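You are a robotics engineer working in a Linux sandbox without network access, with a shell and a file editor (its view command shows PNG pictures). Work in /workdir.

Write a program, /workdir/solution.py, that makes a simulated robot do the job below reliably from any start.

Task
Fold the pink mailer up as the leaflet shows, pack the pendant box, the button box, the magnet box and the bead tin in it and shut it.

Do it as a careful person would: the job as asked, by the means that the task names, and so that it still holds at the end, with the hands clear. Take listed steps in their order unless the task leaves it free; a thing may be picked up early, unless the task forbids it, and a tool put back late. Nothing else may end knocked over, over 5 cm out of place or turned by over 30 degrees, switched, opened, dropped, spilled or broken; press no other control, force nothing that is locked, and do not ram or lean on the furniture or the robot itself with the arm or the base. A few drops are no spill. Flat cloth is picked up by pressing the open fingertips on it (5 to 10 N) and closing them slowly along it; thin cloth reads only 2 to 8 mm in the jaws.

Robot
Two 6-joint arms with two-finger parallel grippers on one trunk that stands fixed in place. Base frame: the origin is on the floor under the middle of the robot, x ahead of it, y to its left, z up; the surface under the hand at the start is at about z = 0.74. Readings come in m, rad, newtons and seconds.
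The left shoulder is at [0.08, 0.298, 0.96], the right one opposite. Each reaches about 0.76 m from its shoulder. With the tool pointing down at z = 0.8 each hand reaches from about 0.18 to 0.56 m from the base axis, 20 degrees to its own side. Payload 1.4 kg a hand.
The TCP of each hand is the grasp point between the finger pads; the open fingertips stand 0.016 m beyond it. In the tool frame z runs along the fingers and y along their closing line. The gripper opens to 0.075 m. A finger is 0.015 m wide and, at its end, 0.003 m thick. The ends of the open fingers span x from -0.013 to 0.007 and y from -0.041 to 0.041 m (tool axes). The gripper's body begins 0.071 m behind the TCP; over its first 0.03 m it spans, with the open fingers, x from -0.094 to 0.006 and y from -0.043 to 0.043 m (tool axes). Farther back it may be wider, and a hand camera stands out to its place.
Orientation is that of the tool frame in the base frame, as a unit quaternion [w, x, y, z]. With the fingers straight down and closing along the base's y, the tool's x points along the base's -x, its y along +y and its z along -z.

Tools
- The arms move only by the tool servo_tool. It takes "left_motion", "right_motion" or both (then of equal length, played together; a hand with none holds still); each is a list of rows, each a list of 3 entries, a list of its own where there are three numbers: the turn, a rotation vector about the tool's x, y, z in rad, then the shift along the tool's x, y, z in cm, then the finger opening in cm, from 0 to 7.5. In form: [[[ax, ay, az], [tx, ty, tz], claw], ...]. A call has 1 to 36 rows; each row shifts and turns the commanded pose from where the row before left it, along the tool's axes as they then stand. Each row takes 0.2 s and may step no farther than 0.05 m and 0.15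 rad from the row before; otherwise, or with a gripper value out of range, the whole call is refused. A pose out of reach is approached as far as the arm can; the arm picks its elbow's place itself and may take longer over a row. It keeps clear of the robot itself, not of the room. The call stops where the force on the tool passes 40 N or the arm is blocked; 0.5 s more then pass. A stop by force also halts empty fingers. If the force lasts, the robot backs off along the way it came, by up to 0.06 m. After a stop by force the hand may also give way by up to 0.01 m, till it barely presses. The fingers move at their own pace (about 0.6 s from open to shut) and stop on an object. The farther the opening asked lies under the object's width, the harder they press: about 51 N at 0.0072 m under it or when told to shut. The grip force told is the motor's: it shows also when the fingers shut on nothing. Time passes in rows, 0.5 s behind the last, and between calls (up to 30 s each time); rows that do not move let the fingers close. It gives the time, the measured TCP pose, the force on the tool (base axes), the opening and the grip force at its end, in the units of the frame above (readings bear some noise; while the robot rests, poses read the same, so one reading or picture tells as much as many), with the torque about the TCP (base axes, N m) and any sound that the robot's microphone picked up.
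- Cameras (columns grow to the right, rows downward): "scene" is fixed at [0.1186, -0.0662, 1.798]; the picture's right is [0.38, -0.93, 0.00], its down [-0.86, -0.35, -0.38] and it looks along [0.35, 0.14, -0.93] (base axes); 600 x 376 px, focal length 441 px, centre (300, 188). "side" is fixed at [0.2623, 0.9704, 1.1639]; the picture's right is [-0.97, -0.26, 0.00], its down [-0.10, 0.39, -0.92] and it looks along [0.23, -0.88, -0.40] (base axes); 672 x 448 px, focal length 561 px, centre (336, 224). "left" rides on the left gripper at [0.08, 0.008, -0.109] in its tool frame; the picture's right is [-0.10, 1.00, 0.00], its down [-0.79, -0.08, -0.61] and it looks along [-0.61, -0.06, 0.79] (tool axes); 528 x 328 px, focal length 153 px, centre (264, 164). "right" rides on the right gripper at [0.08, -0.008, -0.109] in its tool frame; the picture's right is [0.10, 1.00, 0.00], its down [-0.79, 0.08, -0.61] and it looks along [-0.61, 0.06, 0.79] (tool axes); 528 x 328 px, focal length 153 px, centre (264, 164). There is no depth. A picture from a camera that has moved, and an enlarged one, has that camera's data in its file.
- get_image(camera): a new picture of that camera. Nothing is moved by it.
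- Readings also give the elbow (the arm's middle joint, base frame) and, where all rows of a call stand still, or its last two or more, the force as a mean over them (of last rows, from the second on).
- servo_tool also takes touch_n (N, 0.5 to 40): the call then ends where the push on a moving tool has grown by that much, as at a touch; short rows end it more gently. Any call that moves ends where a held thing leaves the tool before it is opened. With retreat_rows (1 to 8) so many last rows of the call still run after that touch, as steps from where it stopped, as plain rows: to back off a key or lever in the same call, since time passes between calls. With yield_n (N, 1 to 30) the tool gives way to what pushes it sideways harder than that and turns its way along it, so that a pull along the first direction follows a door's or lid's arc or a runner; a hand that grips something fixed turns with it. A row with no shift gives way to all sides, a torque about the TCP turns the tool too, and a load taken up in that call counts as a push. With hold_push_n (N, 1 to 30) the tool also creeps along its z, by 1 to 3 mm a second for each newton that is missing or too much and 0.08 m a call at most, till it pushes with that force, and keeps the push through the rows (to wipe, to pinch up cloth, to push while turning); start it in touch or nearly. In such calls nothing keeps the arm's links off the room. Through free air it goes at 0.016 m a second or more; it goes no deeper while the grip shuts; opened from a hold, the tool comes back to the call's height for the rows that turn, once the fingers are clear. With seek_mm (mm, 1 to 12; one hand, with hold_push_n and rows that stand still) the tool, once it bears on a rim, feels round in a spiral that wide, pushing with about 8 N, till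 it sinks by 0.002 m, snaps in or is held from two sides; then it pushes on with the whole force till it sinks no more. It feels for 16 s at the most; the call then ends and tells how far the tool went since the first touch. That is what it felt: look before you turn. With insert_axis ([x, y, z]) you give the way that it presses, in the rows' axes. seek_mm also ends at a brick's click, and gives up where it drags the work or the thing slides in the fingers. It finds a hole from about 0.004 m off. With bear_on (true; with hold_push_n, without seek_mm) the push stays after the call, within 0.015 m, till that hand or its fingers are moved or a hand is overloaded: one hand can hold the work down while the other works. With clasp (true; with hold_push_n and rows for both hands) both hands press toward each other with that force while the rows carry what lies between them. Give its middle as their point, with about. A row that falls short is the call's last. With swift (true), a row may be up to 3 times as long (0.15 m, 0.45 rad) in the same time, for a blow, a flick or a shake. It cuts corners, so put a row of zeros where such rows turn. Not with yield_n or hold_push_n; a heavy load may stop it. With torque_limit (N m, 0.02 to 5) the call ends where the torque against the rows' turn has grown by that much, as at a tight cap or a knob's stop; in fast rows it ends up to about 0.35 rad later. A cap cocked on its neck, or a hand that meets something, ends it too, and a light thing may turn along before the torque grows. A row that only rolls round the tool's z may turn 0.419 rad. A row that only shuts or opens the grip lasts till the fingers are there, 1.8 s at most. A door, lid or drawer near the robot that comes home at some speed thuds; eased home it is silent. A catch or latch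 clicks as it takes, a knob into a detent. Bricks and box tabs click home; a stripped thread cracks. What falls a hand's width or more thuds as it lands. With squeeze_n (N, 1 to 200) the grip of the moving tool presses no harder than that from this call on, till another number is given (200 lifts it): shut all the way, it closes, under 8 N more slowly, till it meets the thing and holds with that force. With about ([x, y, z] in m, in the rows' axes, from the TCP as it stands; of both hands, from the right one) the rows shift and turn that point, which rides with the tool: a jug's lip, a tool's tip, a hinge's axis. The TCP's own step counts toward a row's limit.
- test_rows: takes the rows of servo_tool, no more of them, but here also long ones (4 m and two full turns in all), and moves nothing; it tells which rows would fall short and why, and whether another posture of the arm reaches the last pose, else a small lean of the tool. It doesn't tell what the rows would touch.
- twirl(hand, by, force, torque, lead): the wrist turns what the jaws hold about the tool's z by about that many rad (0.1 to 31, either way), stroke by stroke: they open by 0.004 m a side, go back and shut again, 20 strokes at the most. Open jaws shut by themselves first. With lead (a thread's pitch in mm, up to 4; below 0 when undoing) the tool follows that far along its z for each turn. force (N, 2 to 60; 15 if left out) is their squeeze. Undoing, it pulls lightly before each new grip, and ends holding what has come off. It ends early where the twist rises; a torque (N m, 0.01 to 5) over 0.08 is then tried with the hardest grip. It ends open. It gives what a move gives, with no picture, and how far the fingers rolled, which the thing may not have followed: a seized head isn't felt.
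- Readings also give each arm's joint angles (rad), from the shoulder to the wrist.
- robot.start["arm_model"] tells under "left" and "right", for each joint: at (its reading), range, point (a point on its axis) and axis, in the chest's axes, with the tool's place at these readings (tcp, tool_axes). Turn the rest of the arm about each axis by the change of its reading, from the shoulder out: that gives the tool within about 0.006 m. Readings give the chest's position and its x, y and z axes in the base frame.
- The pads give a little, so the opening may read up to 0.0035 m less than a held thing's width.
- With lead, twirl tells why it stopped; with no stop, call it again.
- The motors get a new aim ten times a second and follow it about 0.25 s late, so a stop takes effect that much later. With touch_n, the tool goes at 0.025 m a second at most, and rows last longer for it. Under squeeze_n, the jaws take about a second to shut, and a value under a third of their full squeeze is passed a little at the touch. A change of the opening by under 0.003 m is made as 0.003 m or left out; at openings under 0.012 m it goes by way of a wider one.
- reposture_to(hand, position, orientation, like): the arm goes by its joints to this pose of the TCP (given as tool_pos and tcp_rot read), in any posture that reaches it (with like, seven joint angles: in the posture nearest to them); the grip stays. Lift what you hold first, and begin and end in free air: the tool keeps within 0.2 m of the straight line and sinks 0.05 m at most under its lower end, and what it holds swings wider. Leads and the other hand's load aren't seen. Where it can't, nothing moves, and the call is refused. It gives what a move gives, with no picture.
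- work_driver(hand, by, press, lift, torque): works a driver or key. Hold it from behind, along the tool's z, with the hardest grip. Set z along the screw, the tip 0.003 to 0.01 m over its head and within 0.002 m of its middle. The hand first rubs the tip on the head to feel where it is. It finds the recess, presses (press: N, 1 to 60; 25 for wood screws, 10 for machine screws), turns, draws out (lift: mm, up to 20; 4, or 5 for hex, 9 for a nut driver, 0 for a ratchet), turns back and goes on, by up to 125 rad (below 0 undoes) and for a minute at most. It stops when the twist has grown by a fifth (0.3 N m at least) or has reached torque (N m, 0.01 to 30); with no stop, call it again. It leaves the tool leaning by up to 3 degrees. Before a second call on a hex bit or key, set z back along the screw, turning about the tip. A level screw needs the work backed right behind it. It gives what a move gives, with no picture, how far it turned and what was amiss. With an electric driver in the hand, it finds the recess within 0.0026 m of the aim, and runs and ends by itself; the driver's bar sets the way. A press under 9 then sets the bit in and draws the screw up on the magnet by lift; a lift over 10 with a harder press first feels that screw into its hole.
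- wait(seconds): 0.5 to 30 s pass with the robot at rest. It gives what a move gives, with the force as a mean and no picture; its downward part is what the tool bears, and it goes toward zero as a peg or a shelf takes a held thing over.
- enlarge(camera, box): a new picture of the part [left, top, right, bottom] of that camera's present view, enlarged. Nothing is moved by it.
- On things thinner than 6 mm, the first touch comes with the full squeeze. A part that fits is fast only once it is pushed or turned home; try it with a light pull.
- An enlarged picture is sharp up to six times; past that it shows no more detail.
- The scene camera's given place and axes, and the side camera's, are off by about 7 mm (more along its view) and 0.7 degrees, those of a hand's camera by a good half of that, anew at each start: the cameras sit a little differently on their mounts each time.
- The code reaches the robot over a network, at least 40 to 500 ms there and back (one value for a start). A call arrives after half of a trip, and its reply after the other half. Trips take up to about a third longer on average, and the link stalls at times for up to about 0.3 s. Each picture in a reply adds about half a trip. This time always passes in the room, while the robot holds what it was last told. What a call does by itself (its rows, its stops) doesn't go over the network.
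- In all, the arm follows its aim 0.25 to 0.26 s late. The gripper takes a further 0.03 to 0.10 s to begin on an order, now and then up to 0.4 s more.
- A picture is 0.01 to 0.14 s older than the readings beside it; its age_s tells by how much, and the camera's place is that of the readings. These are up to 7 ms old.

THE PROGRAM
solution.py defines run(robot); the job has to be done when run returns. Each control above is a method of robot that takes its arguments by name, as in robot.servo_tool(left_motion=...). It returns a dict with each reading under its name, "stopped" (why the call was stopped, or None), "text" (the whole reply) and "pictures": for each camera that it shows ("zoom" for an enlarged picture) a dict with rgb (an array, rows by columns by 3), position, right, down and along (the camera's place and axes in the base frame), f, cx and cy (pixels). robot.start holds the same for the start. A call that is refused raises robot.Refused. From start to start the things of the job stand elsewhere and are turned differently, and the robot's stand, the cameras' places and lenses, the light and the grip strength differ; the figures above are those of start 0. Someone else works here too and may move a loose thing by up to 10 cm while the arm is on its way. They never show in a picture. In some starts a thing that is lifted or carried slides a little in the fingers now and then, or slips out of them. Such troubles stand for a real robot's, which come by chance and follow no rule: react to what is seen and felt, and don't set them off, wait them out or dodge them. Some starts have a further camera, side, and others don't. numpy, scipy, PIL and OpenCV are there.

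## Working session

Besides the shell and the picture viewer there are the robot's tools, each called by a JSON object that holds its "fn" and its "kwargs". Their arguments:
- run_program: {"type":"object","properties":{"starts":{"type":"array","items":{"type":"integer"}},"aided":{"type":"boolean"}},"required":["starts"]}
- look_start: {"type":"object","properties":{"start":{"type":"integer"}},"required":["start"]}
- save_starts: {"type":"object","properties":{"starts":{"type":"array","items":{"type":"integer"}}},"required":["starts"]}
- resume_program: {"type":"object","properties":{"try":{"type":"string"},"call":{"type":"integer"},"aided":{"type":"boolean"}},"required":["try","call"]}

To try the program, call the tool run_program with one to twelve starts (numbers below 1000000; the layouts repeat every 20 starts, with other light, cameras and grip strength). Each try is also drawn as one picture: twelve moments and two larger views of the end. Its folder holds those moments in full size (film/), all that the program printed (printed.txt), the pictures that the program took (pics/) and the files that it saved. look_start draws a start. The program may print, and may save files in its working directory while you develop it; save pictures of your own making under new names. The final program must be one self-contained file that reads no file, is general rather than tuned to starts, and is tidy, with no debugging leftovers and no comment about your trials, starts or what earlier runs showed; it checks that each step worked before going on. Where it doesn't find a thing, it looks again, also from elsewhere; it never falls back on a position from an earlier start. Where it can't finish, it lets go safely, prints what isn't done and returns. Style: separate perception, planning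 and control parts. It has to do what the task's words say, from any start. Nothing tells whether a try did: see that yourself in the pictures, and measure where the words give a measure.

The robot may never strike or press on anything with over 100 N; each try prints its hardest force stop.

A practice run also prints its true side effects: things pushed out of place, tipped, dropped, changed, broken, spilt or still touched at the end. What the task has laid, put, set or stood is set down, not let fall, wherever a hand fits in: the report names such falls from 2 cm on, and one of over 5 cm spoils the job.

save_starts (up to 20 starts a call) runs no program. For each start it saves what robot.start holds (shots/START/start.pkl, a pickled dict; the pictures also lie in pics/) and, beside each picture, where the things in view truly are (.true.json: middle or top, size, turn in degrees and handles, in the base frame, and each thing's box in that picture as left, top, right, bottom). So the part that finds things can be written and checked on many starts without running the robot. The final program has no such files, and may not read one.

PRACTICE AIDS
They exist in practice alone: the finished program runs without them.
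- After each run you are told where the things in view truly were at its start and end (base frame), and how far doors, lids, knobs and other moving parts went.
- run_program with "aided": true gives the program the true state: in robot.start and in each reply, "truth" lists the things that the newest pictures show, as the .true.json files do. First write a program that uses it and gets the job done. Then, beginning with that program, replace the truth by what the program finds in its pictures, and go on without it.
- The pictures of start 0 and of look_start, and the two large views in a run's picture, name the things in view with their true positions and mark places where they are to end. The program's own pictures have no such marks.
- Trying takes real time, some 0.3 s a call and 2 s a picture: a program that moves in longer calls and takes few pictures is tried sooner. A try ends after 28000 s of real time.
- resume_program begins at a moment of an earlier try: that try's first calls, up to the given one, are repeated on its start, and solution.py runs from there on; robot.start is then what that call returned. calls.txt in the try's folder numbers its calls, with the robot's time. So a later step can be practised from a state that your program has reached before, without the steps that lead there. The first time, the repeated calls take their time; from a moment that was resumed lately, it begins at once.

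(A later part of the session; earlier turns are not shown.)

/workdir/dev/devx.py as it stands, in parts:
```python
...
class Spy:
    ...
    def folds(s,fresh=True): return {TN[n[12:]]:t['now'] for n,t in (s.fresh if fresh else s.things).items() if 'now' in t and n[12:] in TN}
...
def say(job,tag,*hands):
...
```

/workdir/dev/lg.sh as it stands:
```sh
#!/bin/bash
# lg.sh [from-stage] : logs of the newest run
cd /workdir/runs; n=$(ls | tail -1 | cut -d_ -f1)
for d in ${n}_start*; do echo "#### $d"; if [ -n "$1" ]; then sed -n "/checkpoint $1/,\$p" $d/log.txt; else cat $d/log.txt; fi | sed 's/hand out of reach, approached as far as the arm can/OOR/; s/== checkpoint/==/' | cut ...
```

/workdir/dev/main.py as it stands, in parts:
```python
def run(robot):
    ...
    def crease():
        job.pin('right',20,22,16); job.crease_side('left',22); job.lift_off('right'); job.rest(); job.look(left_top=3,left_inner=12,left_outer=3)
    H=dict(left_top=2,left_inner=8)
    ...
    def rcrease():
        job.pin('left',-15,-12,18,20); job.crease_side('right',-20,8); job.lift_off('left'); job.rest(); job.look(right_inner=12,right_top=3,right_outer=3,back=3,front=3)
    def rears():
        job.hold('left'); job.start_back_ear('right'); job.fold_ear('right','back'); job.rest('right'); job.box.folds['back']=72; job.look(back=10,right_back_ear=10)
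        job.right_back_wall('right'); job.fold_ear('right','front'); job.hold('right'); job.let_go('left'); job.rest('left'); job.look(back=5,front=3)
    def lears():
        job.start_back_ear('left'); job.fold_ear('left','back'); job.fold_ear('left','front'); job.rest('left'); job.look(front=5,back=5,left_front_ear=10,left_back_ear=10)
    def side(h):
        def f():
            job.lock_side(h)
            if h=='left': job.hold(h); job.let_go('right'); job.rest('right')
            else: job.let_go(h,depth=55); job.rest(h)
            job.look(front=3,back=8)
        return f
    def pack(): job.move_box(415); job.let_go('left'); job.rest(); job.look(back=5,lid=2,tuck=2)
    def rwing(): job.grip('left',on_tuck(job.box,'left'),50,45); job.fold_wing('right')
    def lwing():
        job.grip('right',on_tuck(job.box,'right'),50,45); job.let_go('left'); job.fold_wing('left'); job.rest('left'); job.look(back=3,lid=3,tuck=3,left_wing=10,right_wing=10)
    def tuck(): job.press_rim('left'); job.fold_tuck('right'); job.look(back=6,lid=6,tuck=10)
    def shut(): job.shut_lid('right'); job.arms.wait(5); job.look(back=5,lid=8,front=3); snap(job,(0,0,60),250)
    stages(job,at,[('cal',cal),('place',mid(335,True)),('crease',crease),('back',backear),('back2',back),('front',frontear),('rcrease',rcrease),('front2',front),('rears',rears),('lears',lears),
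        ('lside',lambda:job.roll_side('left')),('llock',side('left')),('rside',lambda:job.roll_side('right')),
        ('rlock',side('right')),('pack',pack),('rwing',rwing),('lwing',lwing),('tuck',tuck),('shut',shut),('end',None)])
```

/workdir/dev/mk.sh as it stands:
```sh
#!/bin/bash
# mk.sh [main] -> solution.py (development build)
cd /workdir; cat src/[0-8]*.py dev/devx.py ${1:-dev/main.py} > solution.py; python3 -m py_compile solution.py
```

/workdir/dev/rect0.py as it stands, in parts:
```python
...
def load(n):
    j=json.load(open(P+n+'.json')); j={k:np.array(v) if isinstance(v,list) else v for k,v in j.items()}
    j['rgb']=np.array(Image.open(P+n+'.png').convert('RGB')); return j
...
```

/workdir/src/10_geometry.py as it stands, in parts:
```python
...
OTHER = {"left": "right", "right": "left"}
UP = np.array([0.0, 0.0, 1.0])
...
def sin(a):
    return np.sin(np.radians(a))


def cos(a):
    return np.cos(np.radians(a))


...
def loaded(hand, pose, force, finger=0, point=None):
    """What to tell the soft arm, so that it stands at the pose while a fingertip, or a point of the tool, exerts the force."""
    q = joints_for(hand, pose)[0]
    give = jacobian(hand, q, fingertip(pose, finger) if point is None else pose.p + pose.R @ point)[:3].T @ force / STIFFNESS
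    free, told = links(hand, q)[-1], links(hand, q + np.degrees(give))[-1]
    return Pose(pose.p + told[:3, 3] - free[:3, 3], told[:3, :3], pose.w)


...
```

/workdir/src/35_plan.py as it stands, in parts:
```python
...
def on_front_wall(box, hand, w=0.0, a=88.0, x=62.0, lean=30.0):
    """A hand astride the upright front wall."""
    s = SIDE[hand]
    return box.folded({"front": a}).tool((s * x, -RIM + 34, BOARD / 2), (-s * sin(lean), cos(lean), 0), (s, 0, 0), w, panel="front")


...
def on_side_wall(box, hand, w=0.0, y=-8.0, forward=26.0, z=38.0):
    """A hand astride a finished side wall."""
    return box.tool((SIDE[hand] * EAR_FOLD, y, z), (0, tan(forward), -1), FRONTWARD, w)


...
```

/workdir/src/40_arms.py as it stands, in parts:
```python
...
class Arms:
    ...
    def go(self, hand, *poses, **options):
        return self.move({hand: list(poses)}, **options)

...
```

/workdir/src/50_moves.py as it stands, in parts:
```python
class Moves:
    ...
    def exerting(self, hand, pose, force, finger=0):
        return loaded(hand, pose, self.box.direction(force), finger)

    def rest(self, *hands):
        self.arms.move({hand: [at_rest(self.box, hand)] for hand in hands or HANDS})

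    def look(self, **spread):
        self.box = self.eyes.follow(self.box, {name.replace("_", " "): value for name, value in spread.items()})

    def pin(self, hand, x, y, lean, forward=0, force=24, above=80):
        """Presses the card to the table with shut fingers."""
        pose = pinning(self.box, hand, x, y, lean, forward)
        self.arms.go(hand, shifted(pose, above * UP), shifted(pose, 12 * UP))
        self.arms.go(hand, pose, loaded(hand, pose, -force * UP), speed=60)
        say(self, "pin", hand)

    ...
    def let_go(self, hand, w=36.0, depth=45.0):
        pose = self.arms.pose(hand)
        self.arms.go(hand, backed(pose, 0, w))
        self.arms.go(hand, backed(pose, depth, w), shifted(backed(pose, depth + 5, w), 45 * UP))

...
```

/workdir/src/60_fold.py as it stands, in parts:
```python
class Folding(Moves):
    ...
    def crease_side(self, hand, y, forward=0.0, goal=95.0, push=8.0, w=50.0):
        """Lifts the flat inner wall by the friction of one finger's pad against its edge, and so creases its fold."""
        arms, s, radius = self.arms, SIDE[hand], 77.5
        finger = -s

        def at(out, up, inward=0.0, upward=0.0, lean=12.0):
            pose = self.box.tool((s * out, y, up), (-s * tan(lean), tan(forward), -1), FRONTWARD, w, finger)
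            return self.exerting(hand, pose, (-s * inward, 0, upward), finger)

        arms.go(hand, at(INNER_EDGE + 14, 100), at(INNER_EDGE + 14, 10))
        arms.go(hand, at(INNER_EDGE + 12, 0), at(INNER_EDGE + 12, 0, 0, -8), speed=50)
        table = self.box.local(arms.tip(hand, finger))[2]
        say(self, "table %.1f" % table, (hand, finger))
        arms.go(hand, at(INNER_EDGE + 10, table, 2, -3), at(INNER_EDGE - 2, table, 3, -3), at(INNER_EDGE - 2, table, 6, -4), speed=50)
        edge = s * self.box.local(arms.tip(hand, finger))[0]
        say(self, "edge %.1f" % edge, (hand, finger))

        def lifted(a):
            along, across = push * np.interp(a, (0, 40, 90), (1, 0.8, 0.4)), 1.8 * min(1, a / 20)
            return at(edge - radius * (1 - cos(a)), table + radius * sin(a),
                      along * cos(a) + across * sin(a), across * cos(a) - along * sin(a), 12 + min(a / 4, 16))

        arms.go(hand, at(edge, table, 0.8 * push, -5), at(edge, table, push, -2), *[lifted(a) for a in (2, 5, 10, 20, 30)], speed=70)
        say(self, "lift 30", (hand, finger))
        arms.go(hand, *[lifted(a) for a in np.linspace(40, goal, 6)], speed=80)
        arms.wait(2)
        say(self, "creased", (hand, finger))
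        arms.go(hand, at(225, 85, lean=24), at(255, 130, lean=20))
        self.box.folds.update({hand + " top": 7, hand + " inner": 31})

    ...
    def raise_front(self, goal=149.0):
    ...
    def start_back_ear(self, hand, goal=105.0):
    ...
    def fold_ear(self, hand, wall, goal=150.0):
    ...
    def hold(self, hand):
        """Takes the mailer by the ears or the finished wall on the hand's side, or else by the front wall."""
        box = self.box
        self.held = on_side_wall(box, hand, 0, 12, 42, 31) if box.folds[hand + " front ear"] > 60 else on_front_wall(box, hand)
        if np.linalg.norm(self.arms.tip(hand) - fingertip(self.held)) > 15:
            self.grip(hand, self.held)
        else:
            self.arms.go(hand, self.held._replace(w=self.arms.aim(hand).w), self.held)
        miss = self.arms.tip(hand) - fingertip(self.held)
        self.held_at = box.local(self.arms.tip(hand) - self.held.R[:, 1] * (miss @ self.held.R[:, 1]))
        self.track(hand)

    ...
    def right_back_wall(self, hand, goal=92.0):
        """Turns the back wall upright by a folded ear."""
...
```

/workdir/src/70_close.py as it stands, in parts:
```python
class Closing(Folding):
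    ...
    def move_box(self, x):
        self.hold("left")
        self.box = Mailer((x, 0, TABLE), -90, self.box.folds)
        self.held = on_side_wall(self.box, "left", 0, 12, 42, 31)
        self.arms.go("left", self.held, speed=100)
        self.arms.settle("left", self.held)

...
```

```bash
cd /workdir; for r in 029 048; do sed -n '/checkpoint crease/,/checkpoint back/p' runs/${r}_start16/log.txt | cut -c1-170; done; ls runs | tr '\n' ' '; grep -h "creased" runs/02[6-9]*/log.txt runs/03[0-2]*/log.txt | grep -v "back\|front" | cut -c1-150
```

```text
== checkpoint crease call 31 t34
33 t41 pin |r 23,19,1 lag 19,1,-16 F 3,0,26 | 
35 t45 table 1.1 |l -255,23,1 lag 0,3,-5 F -1,3,14 w50 | 
36 t47 edge 237.1 |l -237,23,2 lag 13,2,0 F -6,1,6 w50 | 
37 t49 lift 30 |l -226,23,38 lag 16,0,6 F -6,0,2 w50 | LI=15 LT=15
39 t54 creased |l -157,24,75 lag 5,-1,2 F -2,-1,0 w50 | LI=61 LT=20 LO=14
   see 45 (339,-1,-91.0) sc 0.63 miss [-0.   0.5] -0.1 LT=17/7 LI=17/31
== checkpoint back call 45 t60
== checkpoint crease call 32 t36
34 t42 pin |r 24,18,0 lag 20,2,-17 F 2,0,26 | 
36 t47 table 0.8 |l -255,22,1 lag 0,3,-4 F -1,0,11 w50 | 
37 t48 edge 236.6 |l -237,22,2 lag 13,3,1 F -4,-1,4 w50 | 
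38 t51 lift 30 |l -225,23,38 lag 15,1,6 F -5,2,1 w50 | LI=16 LT=15
40 t56 creased |l -156,22,76 lag 4,1,1 F -1,0,0 w50 | LT=63 LO=13
   see 46 (325,-1,-90.1) sc 0.64 miss [-0.   0.9] -0.0 LT=7/32 LI=26/3
== checkpoint back call 46 t61
002_start0 003_start0 004_start16 005_start16 006_start16 007_start10 008_start16 009_start16 010_start16 011_start16 012_start16 013_start16 014_start16 014_start36 015_start0 016_start16 016_start36 017_start36 018_start16 018_start36 019_start16 019_start36 020_start16 020_start36 021_start16 021_start36 022_start16 023_start16 023_start36 024_start16 024_start8 025_start16 025_start36 026_start16 026_start28 026_start57 027_start16 027_start8 028_start16 029_start16 030_start16 031_start16 032_start16 033_start16 034_start16 035_start16 036_start16 037_start16 038_start16 039_start16 040_start16 041_start16 042_start16 043_start16 044_start16 045_start16 046_start16 047_start16 048_start16 37 t53 creased |l -167,-25,81 lag 0,1,1 F 0,0,-1 w50 | 
37 t54 creased |l -166,-25,82 lag -2,1,0 F 0,1,-1 w50 | 
39 t54 creased |l -157,24,75 lag 5,-1,2 F -2,-1,0 w50 | LI=61 LT=20 LO=14
40 t60 creased |l -168,24,72 lag 0,0,4 F 0,1,0 w50 | 
```

```bash
cd /workdir
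python3 - <<'E'
s=open('src/60_fold.py').read()
s=s.replace('''            along, across = push * np.interp(a, (0, 40, 90), (1, 0.8, 0.4)), 1.8 * min(1, a / 20)
''','''            along, across = np.interp(a, (0, 15, 42, 60, 95), (push, 14, 14, 6, 3)), 1.8 * min(1, a / 20)
''').replace("across * cos(a) - along * sin(a), 12 + min(a / 4, 16))","across * cos(a) - along * sin(a), np.interp(a, (0, 25, 45, 95), (12, 2, 2, 22)))")
s=s.replace('''        arms.go(hand, *[lifted(a) for a in np.linspace(40, goal, 6)], speed=80)
''','''        arms.go(hand, lifted(36), lifted(42), speed=60)
        say(self, "lift 42", (hand, finger), OTHER[hand])
        arms.go(hand, *[lifted(a) for a in np.linspace(50, goal, 6)], speed=80)
''')
s=s.replace('''        """Takes the mailer by the ears or the finished wall on the hand's side, or else by the front wall."""
        box = self.box
        self.held = on_side_wall(box, hand, 0, 12, 42, 31) if box.folds[hand + " front ear"] > 60 else on_front_wall(box, hand)
''','''        """Takes the mailer by a finished side wall, or else by the front wall."""
        box = self.box
        self.held = on_side_wall(box, hand, 0, 12, 46) if box.folds[hand + " inner"] > 80 else on_front_wall(box, hand)
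''')
open('src/60_fold.py','w').write(s)
s=open('src/70_close.py').read()
s=s.replace("0, 12, 42, 31)","0, 12, 46)")
open('src/70_close.py','w').write(s)
s=open('src/50_moves.py').read()
s=s.replace("forward=0, force=24, above=80):","forward=0, force=(0, 0, -24), above=80):").replace("arms.go(hand, pose, loaded(hand, pose, -force * UP), speed=60)","arms.go(hand, pose, self.exerting(hand, pose, force), speed=60)")
open('src/50_moves.py','w').write(s)
s=open('dev/main.py').read()
s=s.replace("job.pin('right',20,22,16)","job.pin('right',20,22,16,0,(-4,0,-26))").replace("job.pin('left',-15,-12,18,20)","job.pin('left',-15,-12,18,20,(4,0,-26))")
a=s.index("    def rears"); b=s.index("    def side")
s=s[:a]+'''    def lears():
        job.hold('right'); job.fold_ear('left','front'); job.start_back_ear('left'); job.fold_ear('left','back'); job.rest('left'); job.box.folds['back']=72
        job.look(back=10,left_front_ear=10,left_back_ear=10); job.right_back_wall('left'); job.rest('left'); job.look(back=5)
    def rears():
        job.start_back_ear('right'); job.fold_ear('right','back'); job.fold_ear('right','front'); job.rest('right'); job.look(front=5,back=5,right_front_ear=10,right_back_ear=10)
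'''+s[b:]
s=s.replace("('rears',rears),('lears',lears),","('lears',lears),").replace("('rside'","('rears',rears),('rside'")
s=s.replace("if h=='left': job.hold(h); job.let_go('right'); job.rest('right')","if h=='left': job.let_go('right'); job.rest('right'); job.hold(h)")
open('dev/main.py','w').write(s)
E
dev/mk.sh; echo back > dev/stop; timeout 900 python3 dev/dry.py 0.36e3 0 -90 crease,rcrease,lears 2>&1 | cut -c1-220 | tail -50
```

```text
== crease t21
== rcrease t142
  !pin:919 l FW -3 f-@6/6
  !crease_side:993 r RLW -5 f+@8/9
== lears t191
  !grip:925 r FW -6 f+@1/1; r RFE -5 f+@1/1
  !push_round:1085 l FW 3 f-@11/11
  !push_round:1087 l TF 4 j4@1/1
  !push_round:1085 l LLW 4 tool@9/9
  !fold_ear:1108 l LBE -1 f+@18/18
  !push_round:1085 l LFE -6 f-@6/8
  !grip:924 l L 3 f-@12/12
time 467
```

```bash
cd /workdir; python3 - <<'E'
s=open('dev/main.py').read()
s=s.replace("job.fold_ear('left','front'); job.start_back_ear('left'); job.fold_ear('left','back');","job.start_back_ear('left'); job.fold_ear('left','back'); job.fold_ear('left','front');").replace("crease_side('right',-20,8)","crease_side('right',-22,16)")
open('dev/main.py','w').write(s)
E
dev/mk.sh; timeout 900 python3 dev/dry.py 0.36e3 0 -90 rcrease,lears 2>&1 | cut -c1-220 | tail -50; python3 - <<'E'
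import json
for i in range(20):
    t=json.load(open(f'/workdir/shots/{i}/pics/000_scene.true.json'))['things'] if 0 else None
E
ls shots/0/pics
```

```text
== rcrease t142
  !pin:919 l FW -3 f-@6/6
== lears t191
  !grip:925 r FW -6 f+@1/1; r RFE -5 f+@1/1
  !push_round:1085 l LLW 4 tool@9/9
  !fold_ear:1108 l LBE -1 f+@18/18
  !push_round:1085 l LFE 4 tool@6/8
  !push_round:1085 l FW 3 f-@11/11
  !push_round:1087 l TF 4 j4@1/1
  !grip:924 l L 3 f-@12/12
time 466
000_left.json
000_left.png
000_left.true.json
000_right.json
000_right.png
000_right.true.json
000_scene.json
000_scene.png
000_scene.true.json
000_side.json
000_side.png
000_side.true.json
```

{"fn": "run_program", "kwargs": {"starts": [16,36,8,28], "aided": true}}

```text
start 16: the program ran to its end; ended at 63 s after 46 calls; force stops 0; side effects: none; picture: runs/049_start16/film.png
truly, at the start (base frame, m): pink mailer middle [0.384, 0.004, 0.741], turned -94.0 degrees; pendant box middle [0.564, 0.199, 0.748], turned 64.0 degrees; pink mailer inside top [0.388, 0.003, 0.743], turned -94.0 degrees; button box middle [0.535, 0.317, 0.748], turned 130.0 degrees; magnet box middle [0.49, -0.245, 0.748], turned 169.0 degrees; bead tin middle [0.35, -0.351, 0.748], turned 58.0 degrees; pink mailer left inner wall middle [0.396, 0.208, 0.741], turned to 0.0 degrees (shut 90.0, open 0.0); pink mailer left wall top middle [0.394, 0.167, 0.741], turned to 0.0 degrees (shut 90.0, open 0.0); pink mailer right inner wall middle [0.371, -0.201, 0.741], turned to 0.0 degrees (shut 90.0, open 0.0); pink mailer left front ear middle [0.302, 0.112, 0.741], turned to -0.0 degrees (shut 90.0, open 0.0); pink mailer left outer wall middle [0.391, 0.125, 0.741], turned to -0.0 degrees (shut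 90.0, open 0.0); pink mailer right wall top middle [0.374, -0.16, 0.741], turned to 0.0 degrees (shut 90.0, open 0.0)
truly, at the end (base frame, m): pink mailer middle [0.331, 0.002, 0.741], turned -91.0 degrees; pendant box middle [0.564, 0.199, 0.748], turned 64.0 degrees; pink mailer inside top [0.335, 0.001, 0.743], turned -91.0 degrees; button box middle [0.535, 0.317, 0.748], turned 130.0 degrees; magnet box middle [0.49, -0.245, 0.748], turned 169.0 degrees; bead tin middle [0.35, -0.351, 0.748], turned 58.0 degrees; pink mailer left inner wall middle [0.333, 0.199, 0.771], turned to 29.8 degrees (shut 90.0, open 0.0); pink mailer right inner wall middle [0.329, -0.203, 0.742], turned to -0.0 degrees (shut 90.0, open 0.0); pink mailer left wall top middle [0.332, 0.165, 0.749], turned to 0.5 degrees (shut 90.0, open 0.0); pink mailer right wall top middle [0.329, -0.162, 0.742], turned to 0.7 degrees (shut 90.0, open 0.0); pink mailer left outer wall middle [0.332, 0.123, 0.745], turned to 5.0 degrees (shut 90.0, open 0.0); pink mailer right outer wall middle [0.33, -0.12, 0.742], turned to 0.1 degrees (shut 90.0, open 0.0); pink mailer right front ear middle [0.241, -0.1, 0.742], turned to 0.0 degrees (shut 90.0, open 0.0); pink mailer left front ear middle [0.243, 0.105, 0.742], turned to 0.0 degrees (shut 90.0, open 0.0); pink mailer right back ear middle [0.418, -0.102, 0.742], turned to 0.1 degrees (shut 90.0, open 0.0); pink mailer left back ear middle [0.42, 0.103, 0.742], turned to 0.1 degrees (shut 90.0, open 0.0)
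truly, parts that move: pink mailer left inner wall turns from 90 (shut) to 0 (open) degrees: 0 at the start, 0 to 58.9 on the way, 29.8 at the end; pink mailer left wall top turns from 90 (shut) to 0 (open) degrees: 0 at the start, 0 to 14.6 on the way, 0.5 at the end; pink mailer right inner wall turns from 90 (shut) to 0 (open) degrees: 0 at the start, 0 to 0 on the way, -0 at the end; pink mailer left front ear turns from 90 (shut) to 0 (open) degrees: -0 at the start, -0 to -0 on the way, 0 at the end; pink mailer left outer wall turns from 90 (shut) to 0 (open) degrees: -0 at the start, -0.1 to 19.3 on the way, 5 at the end; pink mailer right wall top turns from 90 (shut) to 0 (open) degrees: 0 at the start, 0 to 0.7 on the way, 0.7 at the end; pink mailer right outer wall turns from 90 (shut) to 0 (open) degrees: -0 at the start, -0.1 to 0.1 on the way, 0.1 at the end; pink mailer right front ear turns from 90 (shut) to 0 (open) degrees: -0 at the start, -0 to -0 on the way, 0 at the end

start 36: the program ran to its end; ended at 53 s after 47 calls; force stops 0; side effects: none; picture: runs/049_start36/film.png
truly, at the start (base frame, m): pink mailer middle [0.384, 0.004, 0.741], turned -94.0 degrees; pendant box middle [0.564, 0.199, 0.748], turned 64.0 degrees; pink mailer inside top [0.388, 0.003, 0.743], turned -94.0 degrees; button box middle [0.535, 0.317, 0.748], turned 130.0 degrees; magnet box middle [0.49, -0.245, 0.748], turned 169.0 degrees; bead tin middle [0.35, -0.351, 0.748], turned 58.0 degrees; pink mailer left front ear middle [0.302, 0.112, 0.741], turned to -0.0 degrees (shut 90.0, open 0.0); pink mailer right front ear middle [0.289, -0.094, 0.741], turned to -0.0 degrees (shut 90.0, open 0.0); pink mailer right outer wall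 middle [0.376, -0.118, 0.741], turned to -0.0 degrees (shut 90.0, open 0.0); pink mailer right wall top middle [0.374, -0.16, 0.741], turned to 0.0 degrees (shut 90.0, open 0.0); pink mailer left outer wall middle [0.391, 0.125, 0.741], turned to -0.0 degrees (shut 90.0, open 0.0); pink mailer front wall middle [0.294, 0.009, 0.741], turned to -0.0 degrees (shut 90.0, open 0.0); pink mailer right inner wall middle [0.371, -0.201, 0.741], turned to 0.0 degrees (shut 90.0, open 0.0); pink mailer left wall top middle [0.394, 0.167, 0.741], turned to 0.0 degrees (shut 90.0, open 0.0); pink mailer left inner wall middle [0.396, 0.208, 0.741], turned to 0.0 degrees (shut 90.0, open 0.0); pink mailer right back ear middle [0.466, -0.104, 0.741], turned to 0.0 degrees (shut 90.0, open 0.0)
truly, at the end (base frame, m): pink mailer middle [0.327, 0.005, 0.741], turned -91.0 degrees; pendant box middle [0.564, 0.199, 0.748], turned 64.0 degrees; pink mailer inside top [0.331, 0.005, 0.743], turned -91.0 degrees; button box middle [0.535, 0.317, 0.748], turned 130.0 degrees; magnet box middle [0.49, -0.245, 0.748], turned 169.0 degrees; bead tin middle [0.35, -0.351, 0.748], turned 58.0 degrees; pink mailer left inner wall middle [0.33, 0.203, 0.769], turned to 28.1 degrees (shut 90.0, open 0.0); pink mailer right inner wall middle [0.324, -0.2, 0.742], turned to -0.0 degrees (shut 90.0, open 0.0); pink mailer left wall top middle [0.329, 0.169, 0.748], turned to 0.5 degrees (shut 90.0, open 0.0); pink mailer right wall top middle [0.325, -0.159, 0.742], turned to 0.6 degrees (shut 90.0, open 0.0); pink mailer left outer wall middle [0.329, 0.127, 0.745], turned to 4.7 degrees (shut 90.0, open 0.0); pink mailer right outer wall middle [0.325, -0.117, 0.742], turned to 0.1 degrees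 (shut 90.0, open 0.0); pink mailer left front ear middle [0.24, 0.109, 0.742], turned to 0.0 degrees (shut 90.0, open 0.0); pink mailer right front ear middle [0.237, -0.096, 0.742], turned to 0.0 degrees (shut 90.0, open 0.0); pink mailer left back ear middle [0.417, 0.107, 0.742], turned to 0.1 degrees (shut 90.0, open 0.0); pink mailer right back ear middle [0.414, -0.099, 0.742], turned to 0.0 degrees (shut 90.0, open 0.0)
truly, parts that move: pink mailer left front ear turns from 90 (shut) to 0 (open) degrees: -0 at the start, -0 to -0 on the way, 0 at the end; pink mailer right front ear turns from 90 (shut) to 0 (open) degrees: -0 at the start, -0 to -0 on the way, 0 at the end; pink mailer right outer wall turns from 90 (shut) to 0 (open) degrees: -0 at the start, -0.1 to 0.1 on the way, 0.1 at the end; pink mailer right wall top turns from 90 (shut) to 0 (open) degrees: 0 at the start, 0 to 0.8 on the way, 0.6 at the end; pink mailer left outer wall turns from 90 (shut) to 0 (open) degrees: -0 at the start, -0.1 to 19.4 on the way, 4.7 at the end; pink mailer front wall turns from 90 (shut) to 0 (open) degrees: -0 at the start, -0 to 0.1 on the way, 0.1 at the end; pink mailer right inner wall turns from 90 (shut) to 0 (open) degrees: 0 at the start, 0 to 0 on the way, -0 at the end; pink mailer left wall top turns from 90 (shut) to 0 (open) degrees: 0 at the start, 0 to 14.8 on the way, 0.5 at the end

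start 8: the program ran to its end; ended at 66 s after 47 calls; force stops 0; side effects: none; picture: runs/049_start8/film.png
truly, at the start (base frame, m): pink mailer middle [0.408, 0.005, 0.741], turned -100.0 degrees; pendant box middle [0.561, 0.236, 0.748], turned 86.0 degrees; pink mailer inside top [0.412, 0.004, 0.743], turned -100.0 degrees; button box middle [0.403, 0.33, 0.748], turned 65.0 degrees; magnet box middle [0.493, -0.251, 0.748], turned 35.0 degrees; bead tin middle [0.327, -0.318, 0.748], turned 131.0 degrees; pink mailer right front ear middle [0.303, -0.081, 0.741], turned to -0.0 degrees (shut 90.0, open 0.0); pink mailer right wall top middle [0.38, -0.156, 0.741], turned to 0.0 degrees (shut 90.0, open 0.0); pink mailer right inner wall middle [0.373, -0.197, 0.741], turned to 0.0 degrees (shut 90.0, open 0.0); pink mailer right outer wall middle [0.387, -0.115, 0.741], turned to -0.0 degrees (shut 90.0, open 0.0); pink mailer front wall middle [0.319, 0.021, 0.741], turned to -0.0 degrees (shut 90.0, open 0.0); pink mailer right back ear middle [0.477, -0.111, 0.741], turned to 0.0 degrees (shut 90.0, open 0.0); pink mailer back wall middle [0.497, -0.01, 0.741], turned to -0.0 degrees (shut 90.0, open 0.0); pink mailer right lid wing middle [0.565, -0.124, 0.741], turned to 0.0 degrees (shut 90.0, open 0.0); pink mailer left inner wall middle [0.443, 0.207, 0.741], turned to 0.0 degrees (shut 90.0, open 0.0); pink mailer left front ear middle [0.338, 0.122, 0.741], turned to -0.0 degrees (shut 90.0, open 0.0)
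truly, at the end (base frame, m): pink mailer middle [0.32, 0.012, 0.741], turned -90.0 degrees; pendant box middle [0.561, 0.236, 0.748], turned 86.0 degrees; pink mailer inside top [0.324, 0.012, 0.743], turned -90.0 degrees; button box middle [0.403, 0.33, 0.748], turned 65.0 degrees; magnet box middle [0.493, -0.251, 0.748], turned 35.0 degrees; bead tin middle [0.327, -0.318, 0.748], turned 131.0 degrees; pink mailer left inner wall middle [0.321, 0.206, 0.768], turned to 44.2 degrees (shut 90.0, open 0.0); pink mailer right inner wall middle [0.319, -0.193, 0.742], turned to -0.0 degrees (shut 90.0, open 0.0); pink mailer right wall top middle [0.319, -0.152, 0.742], turned to 0.6 degrees (shut 90.0, open 0.0); pink mailer left wall top middle [0.321, 0.176, 0.742], turned to 0.4 degrees (shut 90.0, open 0.0); pink mailer right outer wall middle [0.32, -0.11, 0.742], turned to 0.0 degrees (shut 90.0, open 0.0); pink mailer left outer wall middle [0.321, 0.134, 0.742], turned to 0.0 degrees (shut 90.0, open 0.0); pink mailer right front ear middle [0.231, -0.091, 0.742], turned to 0.0 degrees (shut 90.0, open 0.0); pink mailer left front ear middle [0.232, 0.115, 0.742], turned to 0.1 degrees (shut 90.0, open 0.0); pink mailer right back ear middle [0.408, -0.091, 0.742], turned to 0.0 degrees (shut 90.0, open 0.0); pink mailer left back ear middle [0.409, 0.114, 0.742], turned to 0.1 degrees (shut 90.0, open 0.0)
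truly, parts that move: pink mailer right front ear turns from 90 (shut) to 0 (open) degrees: -0 at the start, -0 to -0 on the way, 0 at the end; pink mailer right wall top turns from 90 (shut) to 0 (open) degrees: 0 at the start, 0 to 0.8 on the way, 0.6 at the end; pink mailer right inner wall turns from 90 (shut) to 0 (open) degrees: 0 at the start, 0 to 0 on the way, -0 at the end; pink mailer right outer wall turns from 90 (shut) to 0 (open) degrees: -0 at the start, -0.1 to -0 on the way, 0 at the end; pink mailer front wall turns from 90 (shut) to 0 (open) degrees: -0 at the start, -0 to 0.1 on the way, 0.1 at the end; pink mailer right back ear turns from 90 (shut) to 0 (open) degrees: 0 at the start, 0 to 0 on the way, 0 at the end; pink mailer back wall turns from 90 (shut) to 0 (open) degrees: -0 at the start, -0 to -0 on the way, -0 at the end; pink mailer right lid wing turns from 90 (shut) to 0 (open) degrees: 0 at the start, 0 to 0.1 on the way, 0.1 at the end

start 28: the program ran to its end; ended at 51 s after 46 calls; force stops 0; side effects: none; picture: runs/049_start28/film.png
truly, at the start (base frame, m): pink mailer middle [0.408, 0.005, 0.741], turned -100.0 degrees; pendant box middle [0.561, 0.236, 0.748], turned 86.0 degrees; pink mailer inside top [0.412, 0.004, 0.743], turned -100.0 degrees; button box middle [0.403, 0.33, 0.748], turned 65.0 degrees; magnet box middle [0.493, -0.251, 0.748], turned 35.0 degrees; bead tin middle [0.327, -0.318, 0.748], turned 131.0 degrees; pink mailer left front ear middle [0.338, 0.122, 0.741], turned to -0.0 degrees (shut 90.0, open 0.0); pink mailer right wall top middle [0.38, -0.156, 0.741], turned to 0.0 degrees (shut 90.0, open 0.0); pink mailer right inner wall middle [0.373, -0.197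, 0.741], turned to 0.0 degrees (shut 90.0, open 0.0); pink mailer right outer wall middle [0.387, -0.115, 0.741], turned to -0.0 degrees (shut 90.0, open 0.0); pink mailer front wall middle [0.319, 0.021, 0.741], turned to -0.0 degrees (shut 90.0, open 0.0); pink mailer right front ear middle [0.303, -0.081, 0.741], turned to -0.0 degrees (shut 90.0, open 0.0); pink mailer left outer wall middle [0.429, 0.125, 0.741], turned to -0.0 degrees (shut 90.0, open 0.0); pink mailer right back ear middle [0.477, -0.111, 0.741], turned to 0.0 degrees (shut 90.0, open 0.0); pink mailer left wall top middle [0.436, 0.167, 0.741], turned to 0.0 degrees (shut 90.0, open 0.0); pink mailer left inner wall middle [0.443, 0.207, 0.741], turned to 0.0 degrees (shut 90.0, open 0.0)
truly, at the end (base frame, m): pink mailer middle [0.339, -0.001, 0.741], turned -91.0 degrees; pendant box middle [0.561, 0.236, 0.748], turned 86.0 degrees; pink mailer inside top [0.343, -0.001, 0.743], turned -91.0 degrees; button box middle [0.403, 0.33, 0.748], turned 65.0 degrees; magnet box middle [0.493, -0.251, 0.748], turned 35.0 degrees; bead tin middle [0.327, -0.318, 0.748], turned 131.0 degrees; pink mailer left inner wall middle [0.344, 0.192, 0.77], turned to 47.7 degrees (shut 90.0, open 0.0); pink mailer right inner wall middle [0.334, -0.205, 0.742], turned to -0.0 degrees (shut 90.0, open 0.0); pink mailer right wall top middle [0.335, -0.164, 0.742], turned to 0.7 degrees (shut 90.0, open 0.0); pink mailer left wall top middle [0.343, 0.163, 0.742], turned to 0.4 degrees (shut 90.0, open 0.0); pink mailer right outer wall middle [0.336, -0.122, 0.742], turned to 0.0 degrees (shut 90.0, open 0.0); pink mailer left outer wall middle [0.342, 0.121, 0.742], turned to 0.2 degrees (shut 90.0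, open 0.0); pink mailer left front ear middle [0.253, 0.105, 0.742], turned to 0.0 degrees (shut 90.0, open 0.0); pink mailer right front ear middle [0.248, -0.101, 0.742], turned to 0.0 degrees (shut 90.0, open 0.0); pink mailer right back ear middle [0.425, -0.106, 0.742], turned to 0.0 degrees (shut 90.0, open 0.0); pink mailer left back ear middle [0.43, 0.1, 0.742], turned to 0.1 degrees (shut 90.0, open 0.0)
truly, parts that move: pink mailer left front ear turns from 90 (shut) to 0 (open) degrees: -0 at the start, -0 to -0 on the way, 0 at the end; pink mailer right wall top turns from 90 (shut) to 0 (open) degrees: 0 at the start, 0 to 0.7 on the way, 0.7 at the end; pink mailer right inner wall turns from 90 (shut) to 0 (open) degrees: 0 at the start, 0 to 0 on the way, -0 at the end; pink mailer right outer wall turns from 90 (shut) to 0 (open) degrees: -0 at the start, -0.1 to -0 on the way, 0 at the end; pink mailer front wall turns from 90 (shut) to 0 (open) degrees: -0 at the start, -0 to 0.1 on the way, 0.1 at the end; pink mailer right front ear turns from 90 (shut) to 0 (open) degrees: -0 at the start, -0 to -0 on the way, 0 at the end; pink mailer left outer wall turns from 90 (shut) to 0 (open) degrees: -0 at the start, -0.1 to 0.2 on the way, 0.2 at the end; pink mailer right back ear turns from 90 (shut) to 0 (open) degrees: 0 at the start, 0 to 0 on the way, 0 at the end
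```

```bash
cd /workdir; dev/lg.sh crease
```

```text
#### 049_start16
== crease call 31 t35
33 t41 pin |r 22,22,1 lag 10,3,-16 F 6,0,29 | 
35 t46 table 0.9 |l -255,22,1 lag 0,3,-5 F -1,0,11 w50 | 
36 t47 edge 236.9 |l -237,24,2 lag 13,2,0 F -6,-1,3 w50 | 
37 t50 lift 30 |l -225,24,39 lag 39,8,3 F -12,0,4 w51 | LI=16 LT=13
38 t51 lift 42 |l -204,25,49 lag 24,8,2 F -6,1,5 w50 |r 22,21,1 lag 10,3,-16 F 6,2,28 | LI=43 LT=12
40 t56 creased |l -157,25,76 lag 6,-2,2 F -1,2,1 w50 | LI=59 LT=15 LO=19
   see 46 (337,-1,-90.4) sc 0.62 miss [-0.9  0.6] -0.1 LO=5/5 LT=7/0 LI=23/30
== back call 46 t62
#### 049_start28
== crease call 31 t26
33 t32 pin |r 24,22,2 lag 8,2,-17 F 5,1,28 | 
35 t36 table 1.0 |l -254,21,1 lag -1,4,-5 F -1,1,12 w49 | 
36 t38 edge 236.6 |l -237,22,2 lag 13,3,1 F -5,-2,4 w50 | 
37 t40 lift 30 |l -226,22,38 lag 40,9,3 F -11,0,3 w50 | LI=15 LT=13
38 t41 lift 42 |l -218,22,50 lag 38,10,3 F -10,-1,6 w50 |r 24,22,2 lag 8,2,-17 F 6,2,28 | LI=26
40 t45 creased |l -152,22,78 lag 2,1,-1 F -1,-2,1 w50 | LI=90 LT=10
   see 46 (341,-1,-91.7) sc 0.69 miss [0.1 0.1] 0.0 LT=7/0 LI=40/48
== back call 46 t50
#### 049_start36
== crease call 32 t28
34 t34 pin |r 22,21,2 lag 9,4,-17 F 6,2,28 | 
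36 t38 table 0.4 |l -255,22,0 lag 0,3,-4 F 0,0,10 w50 | 
37 t39 edge 237.1 |l -237,22,1 lag 13,3,1 F -5,1,6 w51 | 
38 t42 lift 30 |l -226,23,38 lag 39,9,4 F -11,0,3 w52 | LI=15 LT=13
39 t42 lift 42 |l -201,25,50 lag 20,8,1 F -2,0,0 w51 |r 22,21,2 lag 10,4,-17 F 5,1,29 | LI=43
41 t47 creased |l -158,25,75 lag 6,-2,2 F -2,2,-1 w50 | LI=57 LO=19
   see 47 (329,-1,-90.5) sc 0.68 miss [0.  0.7] -0.1 LO=4/5 LT=6/0 LI=22/28
== back call 47 t52
#### 049_start8
== crease call 32 t36
34 t43 pin |r 23,21,2 lag 9,4,-17 F 6,1,31 | 
36 t48 table 0.3 |l -254,23,0 lag -1,2,-4 F 0,-1,10 w50 | 
37 t49 edge 236.4 |l -236,23,1 lag 13,2,1 F -6,2,6 w50 | 
38 t52 lift 30 |l -225,24,39 lag 38,8,3 F -11,3,3 w51 | LI=16 LT=13
39 t53 lift 42 |l -216,24,51 lag 36,9,2 F -10,1,5 w50 |r 23,20,1 lag 9,4,-17 F 6,2,29 | LI=30
41 t58 creased |l -152,24,76 lag 2,0,0 F 0,1,1 w50 | LI=83 LO=4
   see 47 (330,3,-90.5) sc 0.65 miss [0.3 0.5] -0.1 LT=7/0 LI=36/44
== back call 47 t64
```

```bash
cd /workdir; sed -i 's/np.interp(a, (0, 15, 42, 60, 95), (push, 14, 14, 6, 3))/np.interp(a, (0, 15, 35, 45, 60, 95), (push, 14, 14, 8, 5, 3))/' src/60_fold.py; echo end > dev/stop; dev/mk.sh
```

```text
(no output)
```

{"fn": "run_program", "kwargs": {"starts": [16,8], "aided": true}}

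```text
start 16: the program ran to its end; ended at 344 s after 183 calls; force stops 1, the hardest at 44 N; side effects: order box front is still touched; order box left side is still touched; order box left inner is still touched; order box left roll is still touched; picture: runs/050_start16/film.png
truly, at the start (base frame, m): pink mailer middle [0.384, 0.004, 0.741], turned -94.0 degrees; pendant box middle [0.564, 0.199, 0.748], turned 64.0 degrees; pink mailer inside top [0.388, 0.003, 0.743], turned -94.0 degrees; button box middle [0.535, 0.317, 0.748], turned 130.0 degrees; magnet box middle [0.49, -0.245, 0.748], turned 169.0 degrees; bead tin middle [0.35, -0.351, 0.748], turned 58.0 degrees; pink mailer left inner wall middle [0.396, 0.208, 0.741], turned to 0.0 degrees (shut 90.0, open 0.0); pink mailer left wall top middle [0.394, 0.167, 0.741], turned to 0.0 degrees (shut 90.0, open 0.0); pink mailer right inner wall middle [0.371, -0.201, 0.741], turned to 0.0 degrees (shut 90.0, open 0.0); pink mailer left front ear middle [0.302, 0.112, 0.741], turned to -0.0 degrees (shut 90.0, open 0.0); pink mailer left outer wall middle [0.391, 0.125, 0.741], turned to -0.0 degrees (shut 90.0, open 0.0); pink mailer right wall top middle [0.374, -0.16, 0.741], turned to 0.0 degrees (shut 90.0, open 0.0)
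truly, at the end (base frame, m): pink mailer middle [0.45, 0.0, 0.742], turned -91.0 degrees; pendant box middle [0.564, 0.199, 0.748], turned 64.0 degrees; pink mailer inside top [0.454, 0.0, 0.743], turned -91.0 degrees; button box middle [0.535, 0.317, 0.748], turned 130.0 degrees; magnet box middle [0.51, -0.248, 0.748], turned 168.0 degrees; bead tin middle [0.35, -0.351, 0.748], turned 58.0 degrees; pink mailer left outer wall middle [0.451, 0.083, 0.78], turned to 89.8 degrees (shut 90.0, open 0.0); pink mailer left inner wall middle [0.451, 0.075, 0.783], turned to 107.6 degrees (shut 90.0, open 0.0); pink mailer left back ear middle [0.486, 0.08, 0.782], turned to 89.5 degrees (shut 90.0, open 0.0); pink mailer right front ear middle [0.394, -0.102, 0.779], turned to -2.0 degrees (shut 90.0, open 0.0); pink mailer left front ear middle [0.42, 0.081, 0.78], turned to 89.5 degrees (shut 90.0, open 0.0); pink mailer left wall top middle [0.451, 0.081, 0.82], turned to 69.7 degrees (shut 90.0, open 0.0); pink mailer front wall middle [0.396, 0.001, 0.78], turned to 86.4 degrees (shut 90.0, open 0.0); pink mailer right outer wall middle [0.449, -0.122, 0.743], turned to 0.4 degrees (shut 90.0, open 0.0); pink mailer back wall middle [0.508, -0.001, 0.78], turned to 80.9 degrees (shut 90.0, open 0.0); pink mailer left lid wing middle [0.522, 0.1, 0.866], turned to 0.9 degrees (shut 90.0, open 0.0)
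truly, parts that move: pink mailer left inner wall turns from 90 (shut) to 0 (open) degrees: 0 at the start, 0 to 131.7 on the way, 107.6 at the end; pink mailer left wall top turns from 90 (shut) to 0 (open) degrees: 0 at the start, -1.3 to 70.2 on the way, 69.7 at the end; pink mailer right inner wall turns from 90 (shut) to 0 (open) degrees: 0 at the start, 0 to 76 on the way, 39.4 at the end; pink mailer left front ear turns from 90 (shut) to 0 (open) degrees: -0 at the start, -23.2 to 159.7 on the way, 89.5 at the end; pink mailer left outer wall turns from 90 (shut) to 0 (open) degrees: -0 at the start, -0.3 to 90.5 on the way, 89.8 at the end; pink mailer right wall top turns from 90 (shut) to 0 (open) degrees: 0 at the start, 0 to 13.7 on the way, 1 at the end; pink mailer right outer wall turns from 90 (shut) to 0 (open) degrees: -0 at the start, -0.9 to 8.3 on the way, 0.4 at the end; pink mailer right front ear turns from 90 (shut) to 0 (open) degrees: -0 at the start, -23.9 to 43.7 on the way, -2 at the end

start 8: the program ran to its end; ended at 353 s after 190 calls; force stops 1, the hardest at 41 N; side effects: order box front is still touched; order box left side is still touched; order box left roll is still touched; picture: runs/050_start8/film.png
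truly, at the start (base frame, m): pink mailer middle [0.408, 0.005, 0.741], turned -100.0 degrees; pendant box middle [0.561, 0.236, 0.748], turned 86.0 degrees; pink mailer inside top [0.412, 0.004, 0.743], turned -100.0 degrees; button box middle [0.403, 0.33, 0.748], turned 65.0 degrees; magnet box middle [0.493, -0.251, 0.748], turned 35.0 degrees; bead tin middle [0.327, -0.318, 0.748], turned 131.0 degrees; pink mailer right front ear middle [0.303, -0.081, 0.741], turned to -0.0 degrees (shut 90.0, open 0.0); pink mailer right wall top middle [0.38, -0.156, 0.741], turned to 0.0 degrees (shut 90.0, open 0.0); pink mailer right inner wall middle [0.373, -0.197, 0.741], turned to 0.0 degrees (shut 90.0, open 0.0); pink mailer right outer wall middle [0.387, -0.115, 0.741], turned to -0.0 degrees (shut 90.0, open 0.0); pink mailer front wall middle [0.319, 0.021, 0.741], turned to -0.0 degrees (shut 90.0, open 0.0); pink mailer right back ear middle [0.477, -0.111, 0.741], turned to 0.0 degrees (shut 90.0, open 0.0); pink mailer back wall middle [0.497, -0.01, 0.741], turned to -0.0 degrees (shut 90.0, open 0.0); pink mailer right lid wing middle [0.565, -0.124, 0.741], turned to 0.0 degrees (shut 90.0, open 0.0); pink mailer left inner wall middle [0.443, 0.207, 0.741], turned to 0.0 degrees (shut 90.0, open 0.0); pink mailer left front ear middle [0.338, 0.122, 0.741], turned to -0.0 degrees (shut 90.0, open 0.0)
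truly, at the end (base frame, m): pink mailer middle [0.447, 0.011, 0.741], turned -89.0 degrees; pendant box middle [0.561, 0.236, 0.748], turned 86.0 degrees; pink mailer inside top [0.451, 0.011, 0.743], turned -89.0 degrees; button box middle [0.403, 0.33, 0.748], turned 65.0 degrees; magnet box middle [0.496, -0.255, 0.748], turned 36.0 degrees; bead tin middle [0.327, -0.318, 0.748], turned 131.0 degrees; pink mailer left outer wall middle [0.446, 0.094, 0.78], turned to 90.2 degrees (shut 90.0, open 0.0); pink mailer left inner wall middle [0.446, 0.087, 0.782], turned to 98.2 degrees (shut 90.0, open 0.0); pink mailer left back ear middle [0.48, 0.091, 0.781], turned to 89.9 degrees (shut 90.0, open 0.0); pink mailer left front ear middle [0.415, 0.09, 0.78], turned to 90.0 degrees (shut 90.0, open 0.0); pink mailer right front ear middle [0.393, -0.093, 0.778], turned to -4.9 degrees (shut 90.0, open 0.0); pink mailer left wall top middle [0.446, 0.09, 0.819], turned to 81.2 degrees (shut 90.0, open 0.0); pink mailer front wall middle [0.393, 0.01, 0.78], turned to 86.3 degrees (shut 90.0, open 0.0); pink mailer right outer wall middle [0.449, -0.111, 0.742], turned to 0.3 degrees (shut 90.0, open 0.0); pink mailer back wall middle [0.504, 0.012, 0.78], turned to 81.5 degrees (shut 90.0, open 0.0); pink mailer left lid wing middle [0.514, 0.112, 0.866], turned to 0.9 degrees (shut 90.0, open 0.0)
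truly, parts that move: pink mailer right front ear turns from 90 (shut) to 0 (open) degrees: -0 at the start, -27.8 to 44.1 on the way, -4.9 at the end; pink mailer right wall top turns from 90 (shut) to 0 (open) degrees: 0 at the start, 0 to 13.2 on the way, 1 at the end; pink mailer right inner wall turns from 90 (shut) to 0 (open) degrees: 0 at the start, 0 to 81.9 on the way, 43.2 at the end; pink mailer right outer wall turns from 90 (shut) to 0 (open) degrees: -0 at the start, -0.6 to 6.1 on the way, 0.3 at the end; pink mailer front wall turns from 90 (shut) to 0 (open) degrees: -0 at the start, -0.1 to 148.5 on the way, 86.3 at the end; pink mailer right back ear turns from 90 (shut) to 0 (open) degrees: 0 at the start, -30.6 to 41.9 on the way, -8.6 at the end; pink mailer back wall turns from 90 (shut) to 0 (open) degrees: -0 at the start, -0.6 to 149.1 on the way, 81.5 at the end; pink mailer right lid wing turns from 90 (shut) to 0 (open) degrees: 0 at the start, -1.3 to 0.1 on the way, -0.8 at the end
```

```bash
cd /workdir; sed -n '/checkpoint rcrease/,$p' runs/050_start16/log.txt | sed 's/== checkpoint/==/' | grep -v "dwelt\|pin \|table\|edge " | cut -c1-175
```

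```text
== rcrease call 98 t173
104 t189 lift 30 |r 225,-25,40 lag -40,4,4 F 13,1,4 w51 |box 2,1,1 +0 t0 | RI=17 RT=13
105 t190 lift 42 |r 213,-25,51 lag -24,3,2 F 7,-1,3 w50 |l -18,-21,-2 lag -22,-28,-22 F -5,0,26 | RI=34
107 t195 creased |r 156,-25,77 lag -5,1,1 F 1,1,0 w50 |box 2,1,1 +0 t0 | RI=76 RO=8
   see 113 (444,1,-90.1) sc 0.71 miss [1.7 0.5] 0.1 FW=33/32 BW=83/84 LBE=0/-12 LT=7/-0 LI=28/39 RBE=0/-8 RT=7/0 RI=34/40
== front2 call 113 t201
117 t214 front 70 |r -49,-70,56 lag 1,8,5 F 0,-2,-3 |box 2,1,2 +0 t0 | FW=68
118 t215 front 132 |r -45,-15,52 lag 2,8,1 F 2,-5,1 |box 2,1,4 +0 t2 | LT=2 FW=126 RFE=9
119 t217 front |r -43,-3,40 lag 4,6,-8 F 1,-11,13 |box 2,2,1 +0 t0 | FW=139 LFE=-5 RFE=-2
   see 128 (446,2,-89.6) sc 0.65 miss [2. 0.] -0.4 FW=86/86 BW=84/84 LFE=0/-8 LBE=0/-12 LO=3/-0 LT=7/1 LI=29/39 RBE=0/-8 RT=7/1 RI=34/40
== lears call 128 t230
130 t237 gripped |r 61,-52,45 lag 1,-1,0 F 1,-2,-1 w2 |box 2,0,2 -0 t0 | RFE=-2 FW=87 RO=0 RT=1
132 t243 pushed to 105 |l -75,17,20 lag 2,1,2 F -1,2,-2 |box 2,-4,2 -0 t0 | LBE=96 LFE=-8
137 t256 pushed to 150 |l -50,35,23 lag 2,3,-1 F -1,-1,1 |box 2,-1,2 -0 t0 | LBE=143 BW=71
143 t271 pushed to 150 |l -52,-33,23 lag 2,-5,-1 F 0,1,1 |box 4,3,2 -1 t0 | LFE=160 LBE=81
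   see 151 (448,-1,-90.0) sc 0.74 miss [ 0.8 -0.1] 0.0 BW=72/72 LFE=92/91 LBE=82/81 LT=7/1 LI=29/39 RBE=0/-8 RT=7/1 RI=34/39
153 t289 gripped |l -79,36,63 lag -1,0,-4 F 1,0,1 | LBE=90 LFE=91
157 t295 upright |l -79,19,52 lag -3,-3,-8 F 1,-2,6 |r 59,-51,45 lag 1,-4,0 F 0,0,0 w2 |box 0,3,2 +0 t0 | BW=93
   see 163 (451,0,-89.6) sc 0.71 miss [ 0.5 -0.8] -0.3 BW=87/87 LBE=88/81 LT=7/1 LI=29/39 RBE=0/-8 RT=7/1 RI=34/39
== lside call 163 t300
166 t309 gripped |l -206,-12,33 lag -1,0,-2 F 0,0,0 w2 | LI=37 LT=-1 BW=86
168 t316 outer creased |l -92,-11,136 lag 5,1,-4 F -2,-1,0 w2 |r 60,-55,46 lag -2,2,0 F 2,0,0 w2 |box 1,-2,2 -0 t0 | LI=25 LO=75 LBE=86
171 t322 let go |l -174,-23,191 lag 1,-2,-1 F 1,0,-2 w36 |box 1,-2,2 -0 t1 | LI=33 BW=83
173 t326 scoop |l -123,-12,41 lag -1,1,-3 F -1,0,2 w62 |r 60,-54,45 lag -3,2,1 F 1,-1,1 w2 |box 2,-2,2 -0 t0 | LT=2 LO=78 LI=45
174 t329 scooped |l -79,4,62 lag 6,0,1 F -3,-1,0 w68 |r 58,-52,46 lag -9,2,3 F 2,0,-1 w2 |box 1,2,3 -1 t1 | LI=77 LT=10 LO=90 LBE=90 BW=81
   [176] stopped in row 3 (left hand): the held thing left the tool; the commanded pose is now the measured one
177 t334 rolled |l -71,17,28 lag -4,-3,-3 F 1,0,2 w16 |r 61,-52,45 lag -2,-3,1 F -1,2,0 w2 |box 4,2,2 -1 t0 | LI=123 LT=50
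== llock call 177 t334
178 t336 closed |l -75,16,22 lag -4,-3,-4 F 1,-1,1 w13 |r 61,-54,46 lag -2,-3,0 F -1,1,0 w2 |box 2,0,2 -1 t0 | LI=121 LT=56
179 t338 press 16 0 |l -77,12,11 lag -14,-18,-18 F -2,-4,28 w13 |box 3,1,2 -1 t0 | LI=106 LT=70
180 t339 press 16 2.0 |l -76,13,12 lag -17,-18,-18 F -4,-6,28 w13 |box 3,1,2 -1 t0 | 
181 t340 press 16 4 |l -76,13,12 lag -18,-17,-17 F -3,-5,28 w13 |box 3,1,2 -1 t0 | 
   [182] stopped in row 2 (left hand): the held thing left the tool; the commanded pose is now the measured one
   [183] stopped in row 6 (left hand): the force on the tool passed its limit at 44 N (the readings are from after the stop); the commanded pose is now the measured one
FAILURE Failure('a move was stopped: stopped in row 6 (left hand): the force on the tool passed its limit at 44 N (the readings are from after the stop); the commanded pose is
```

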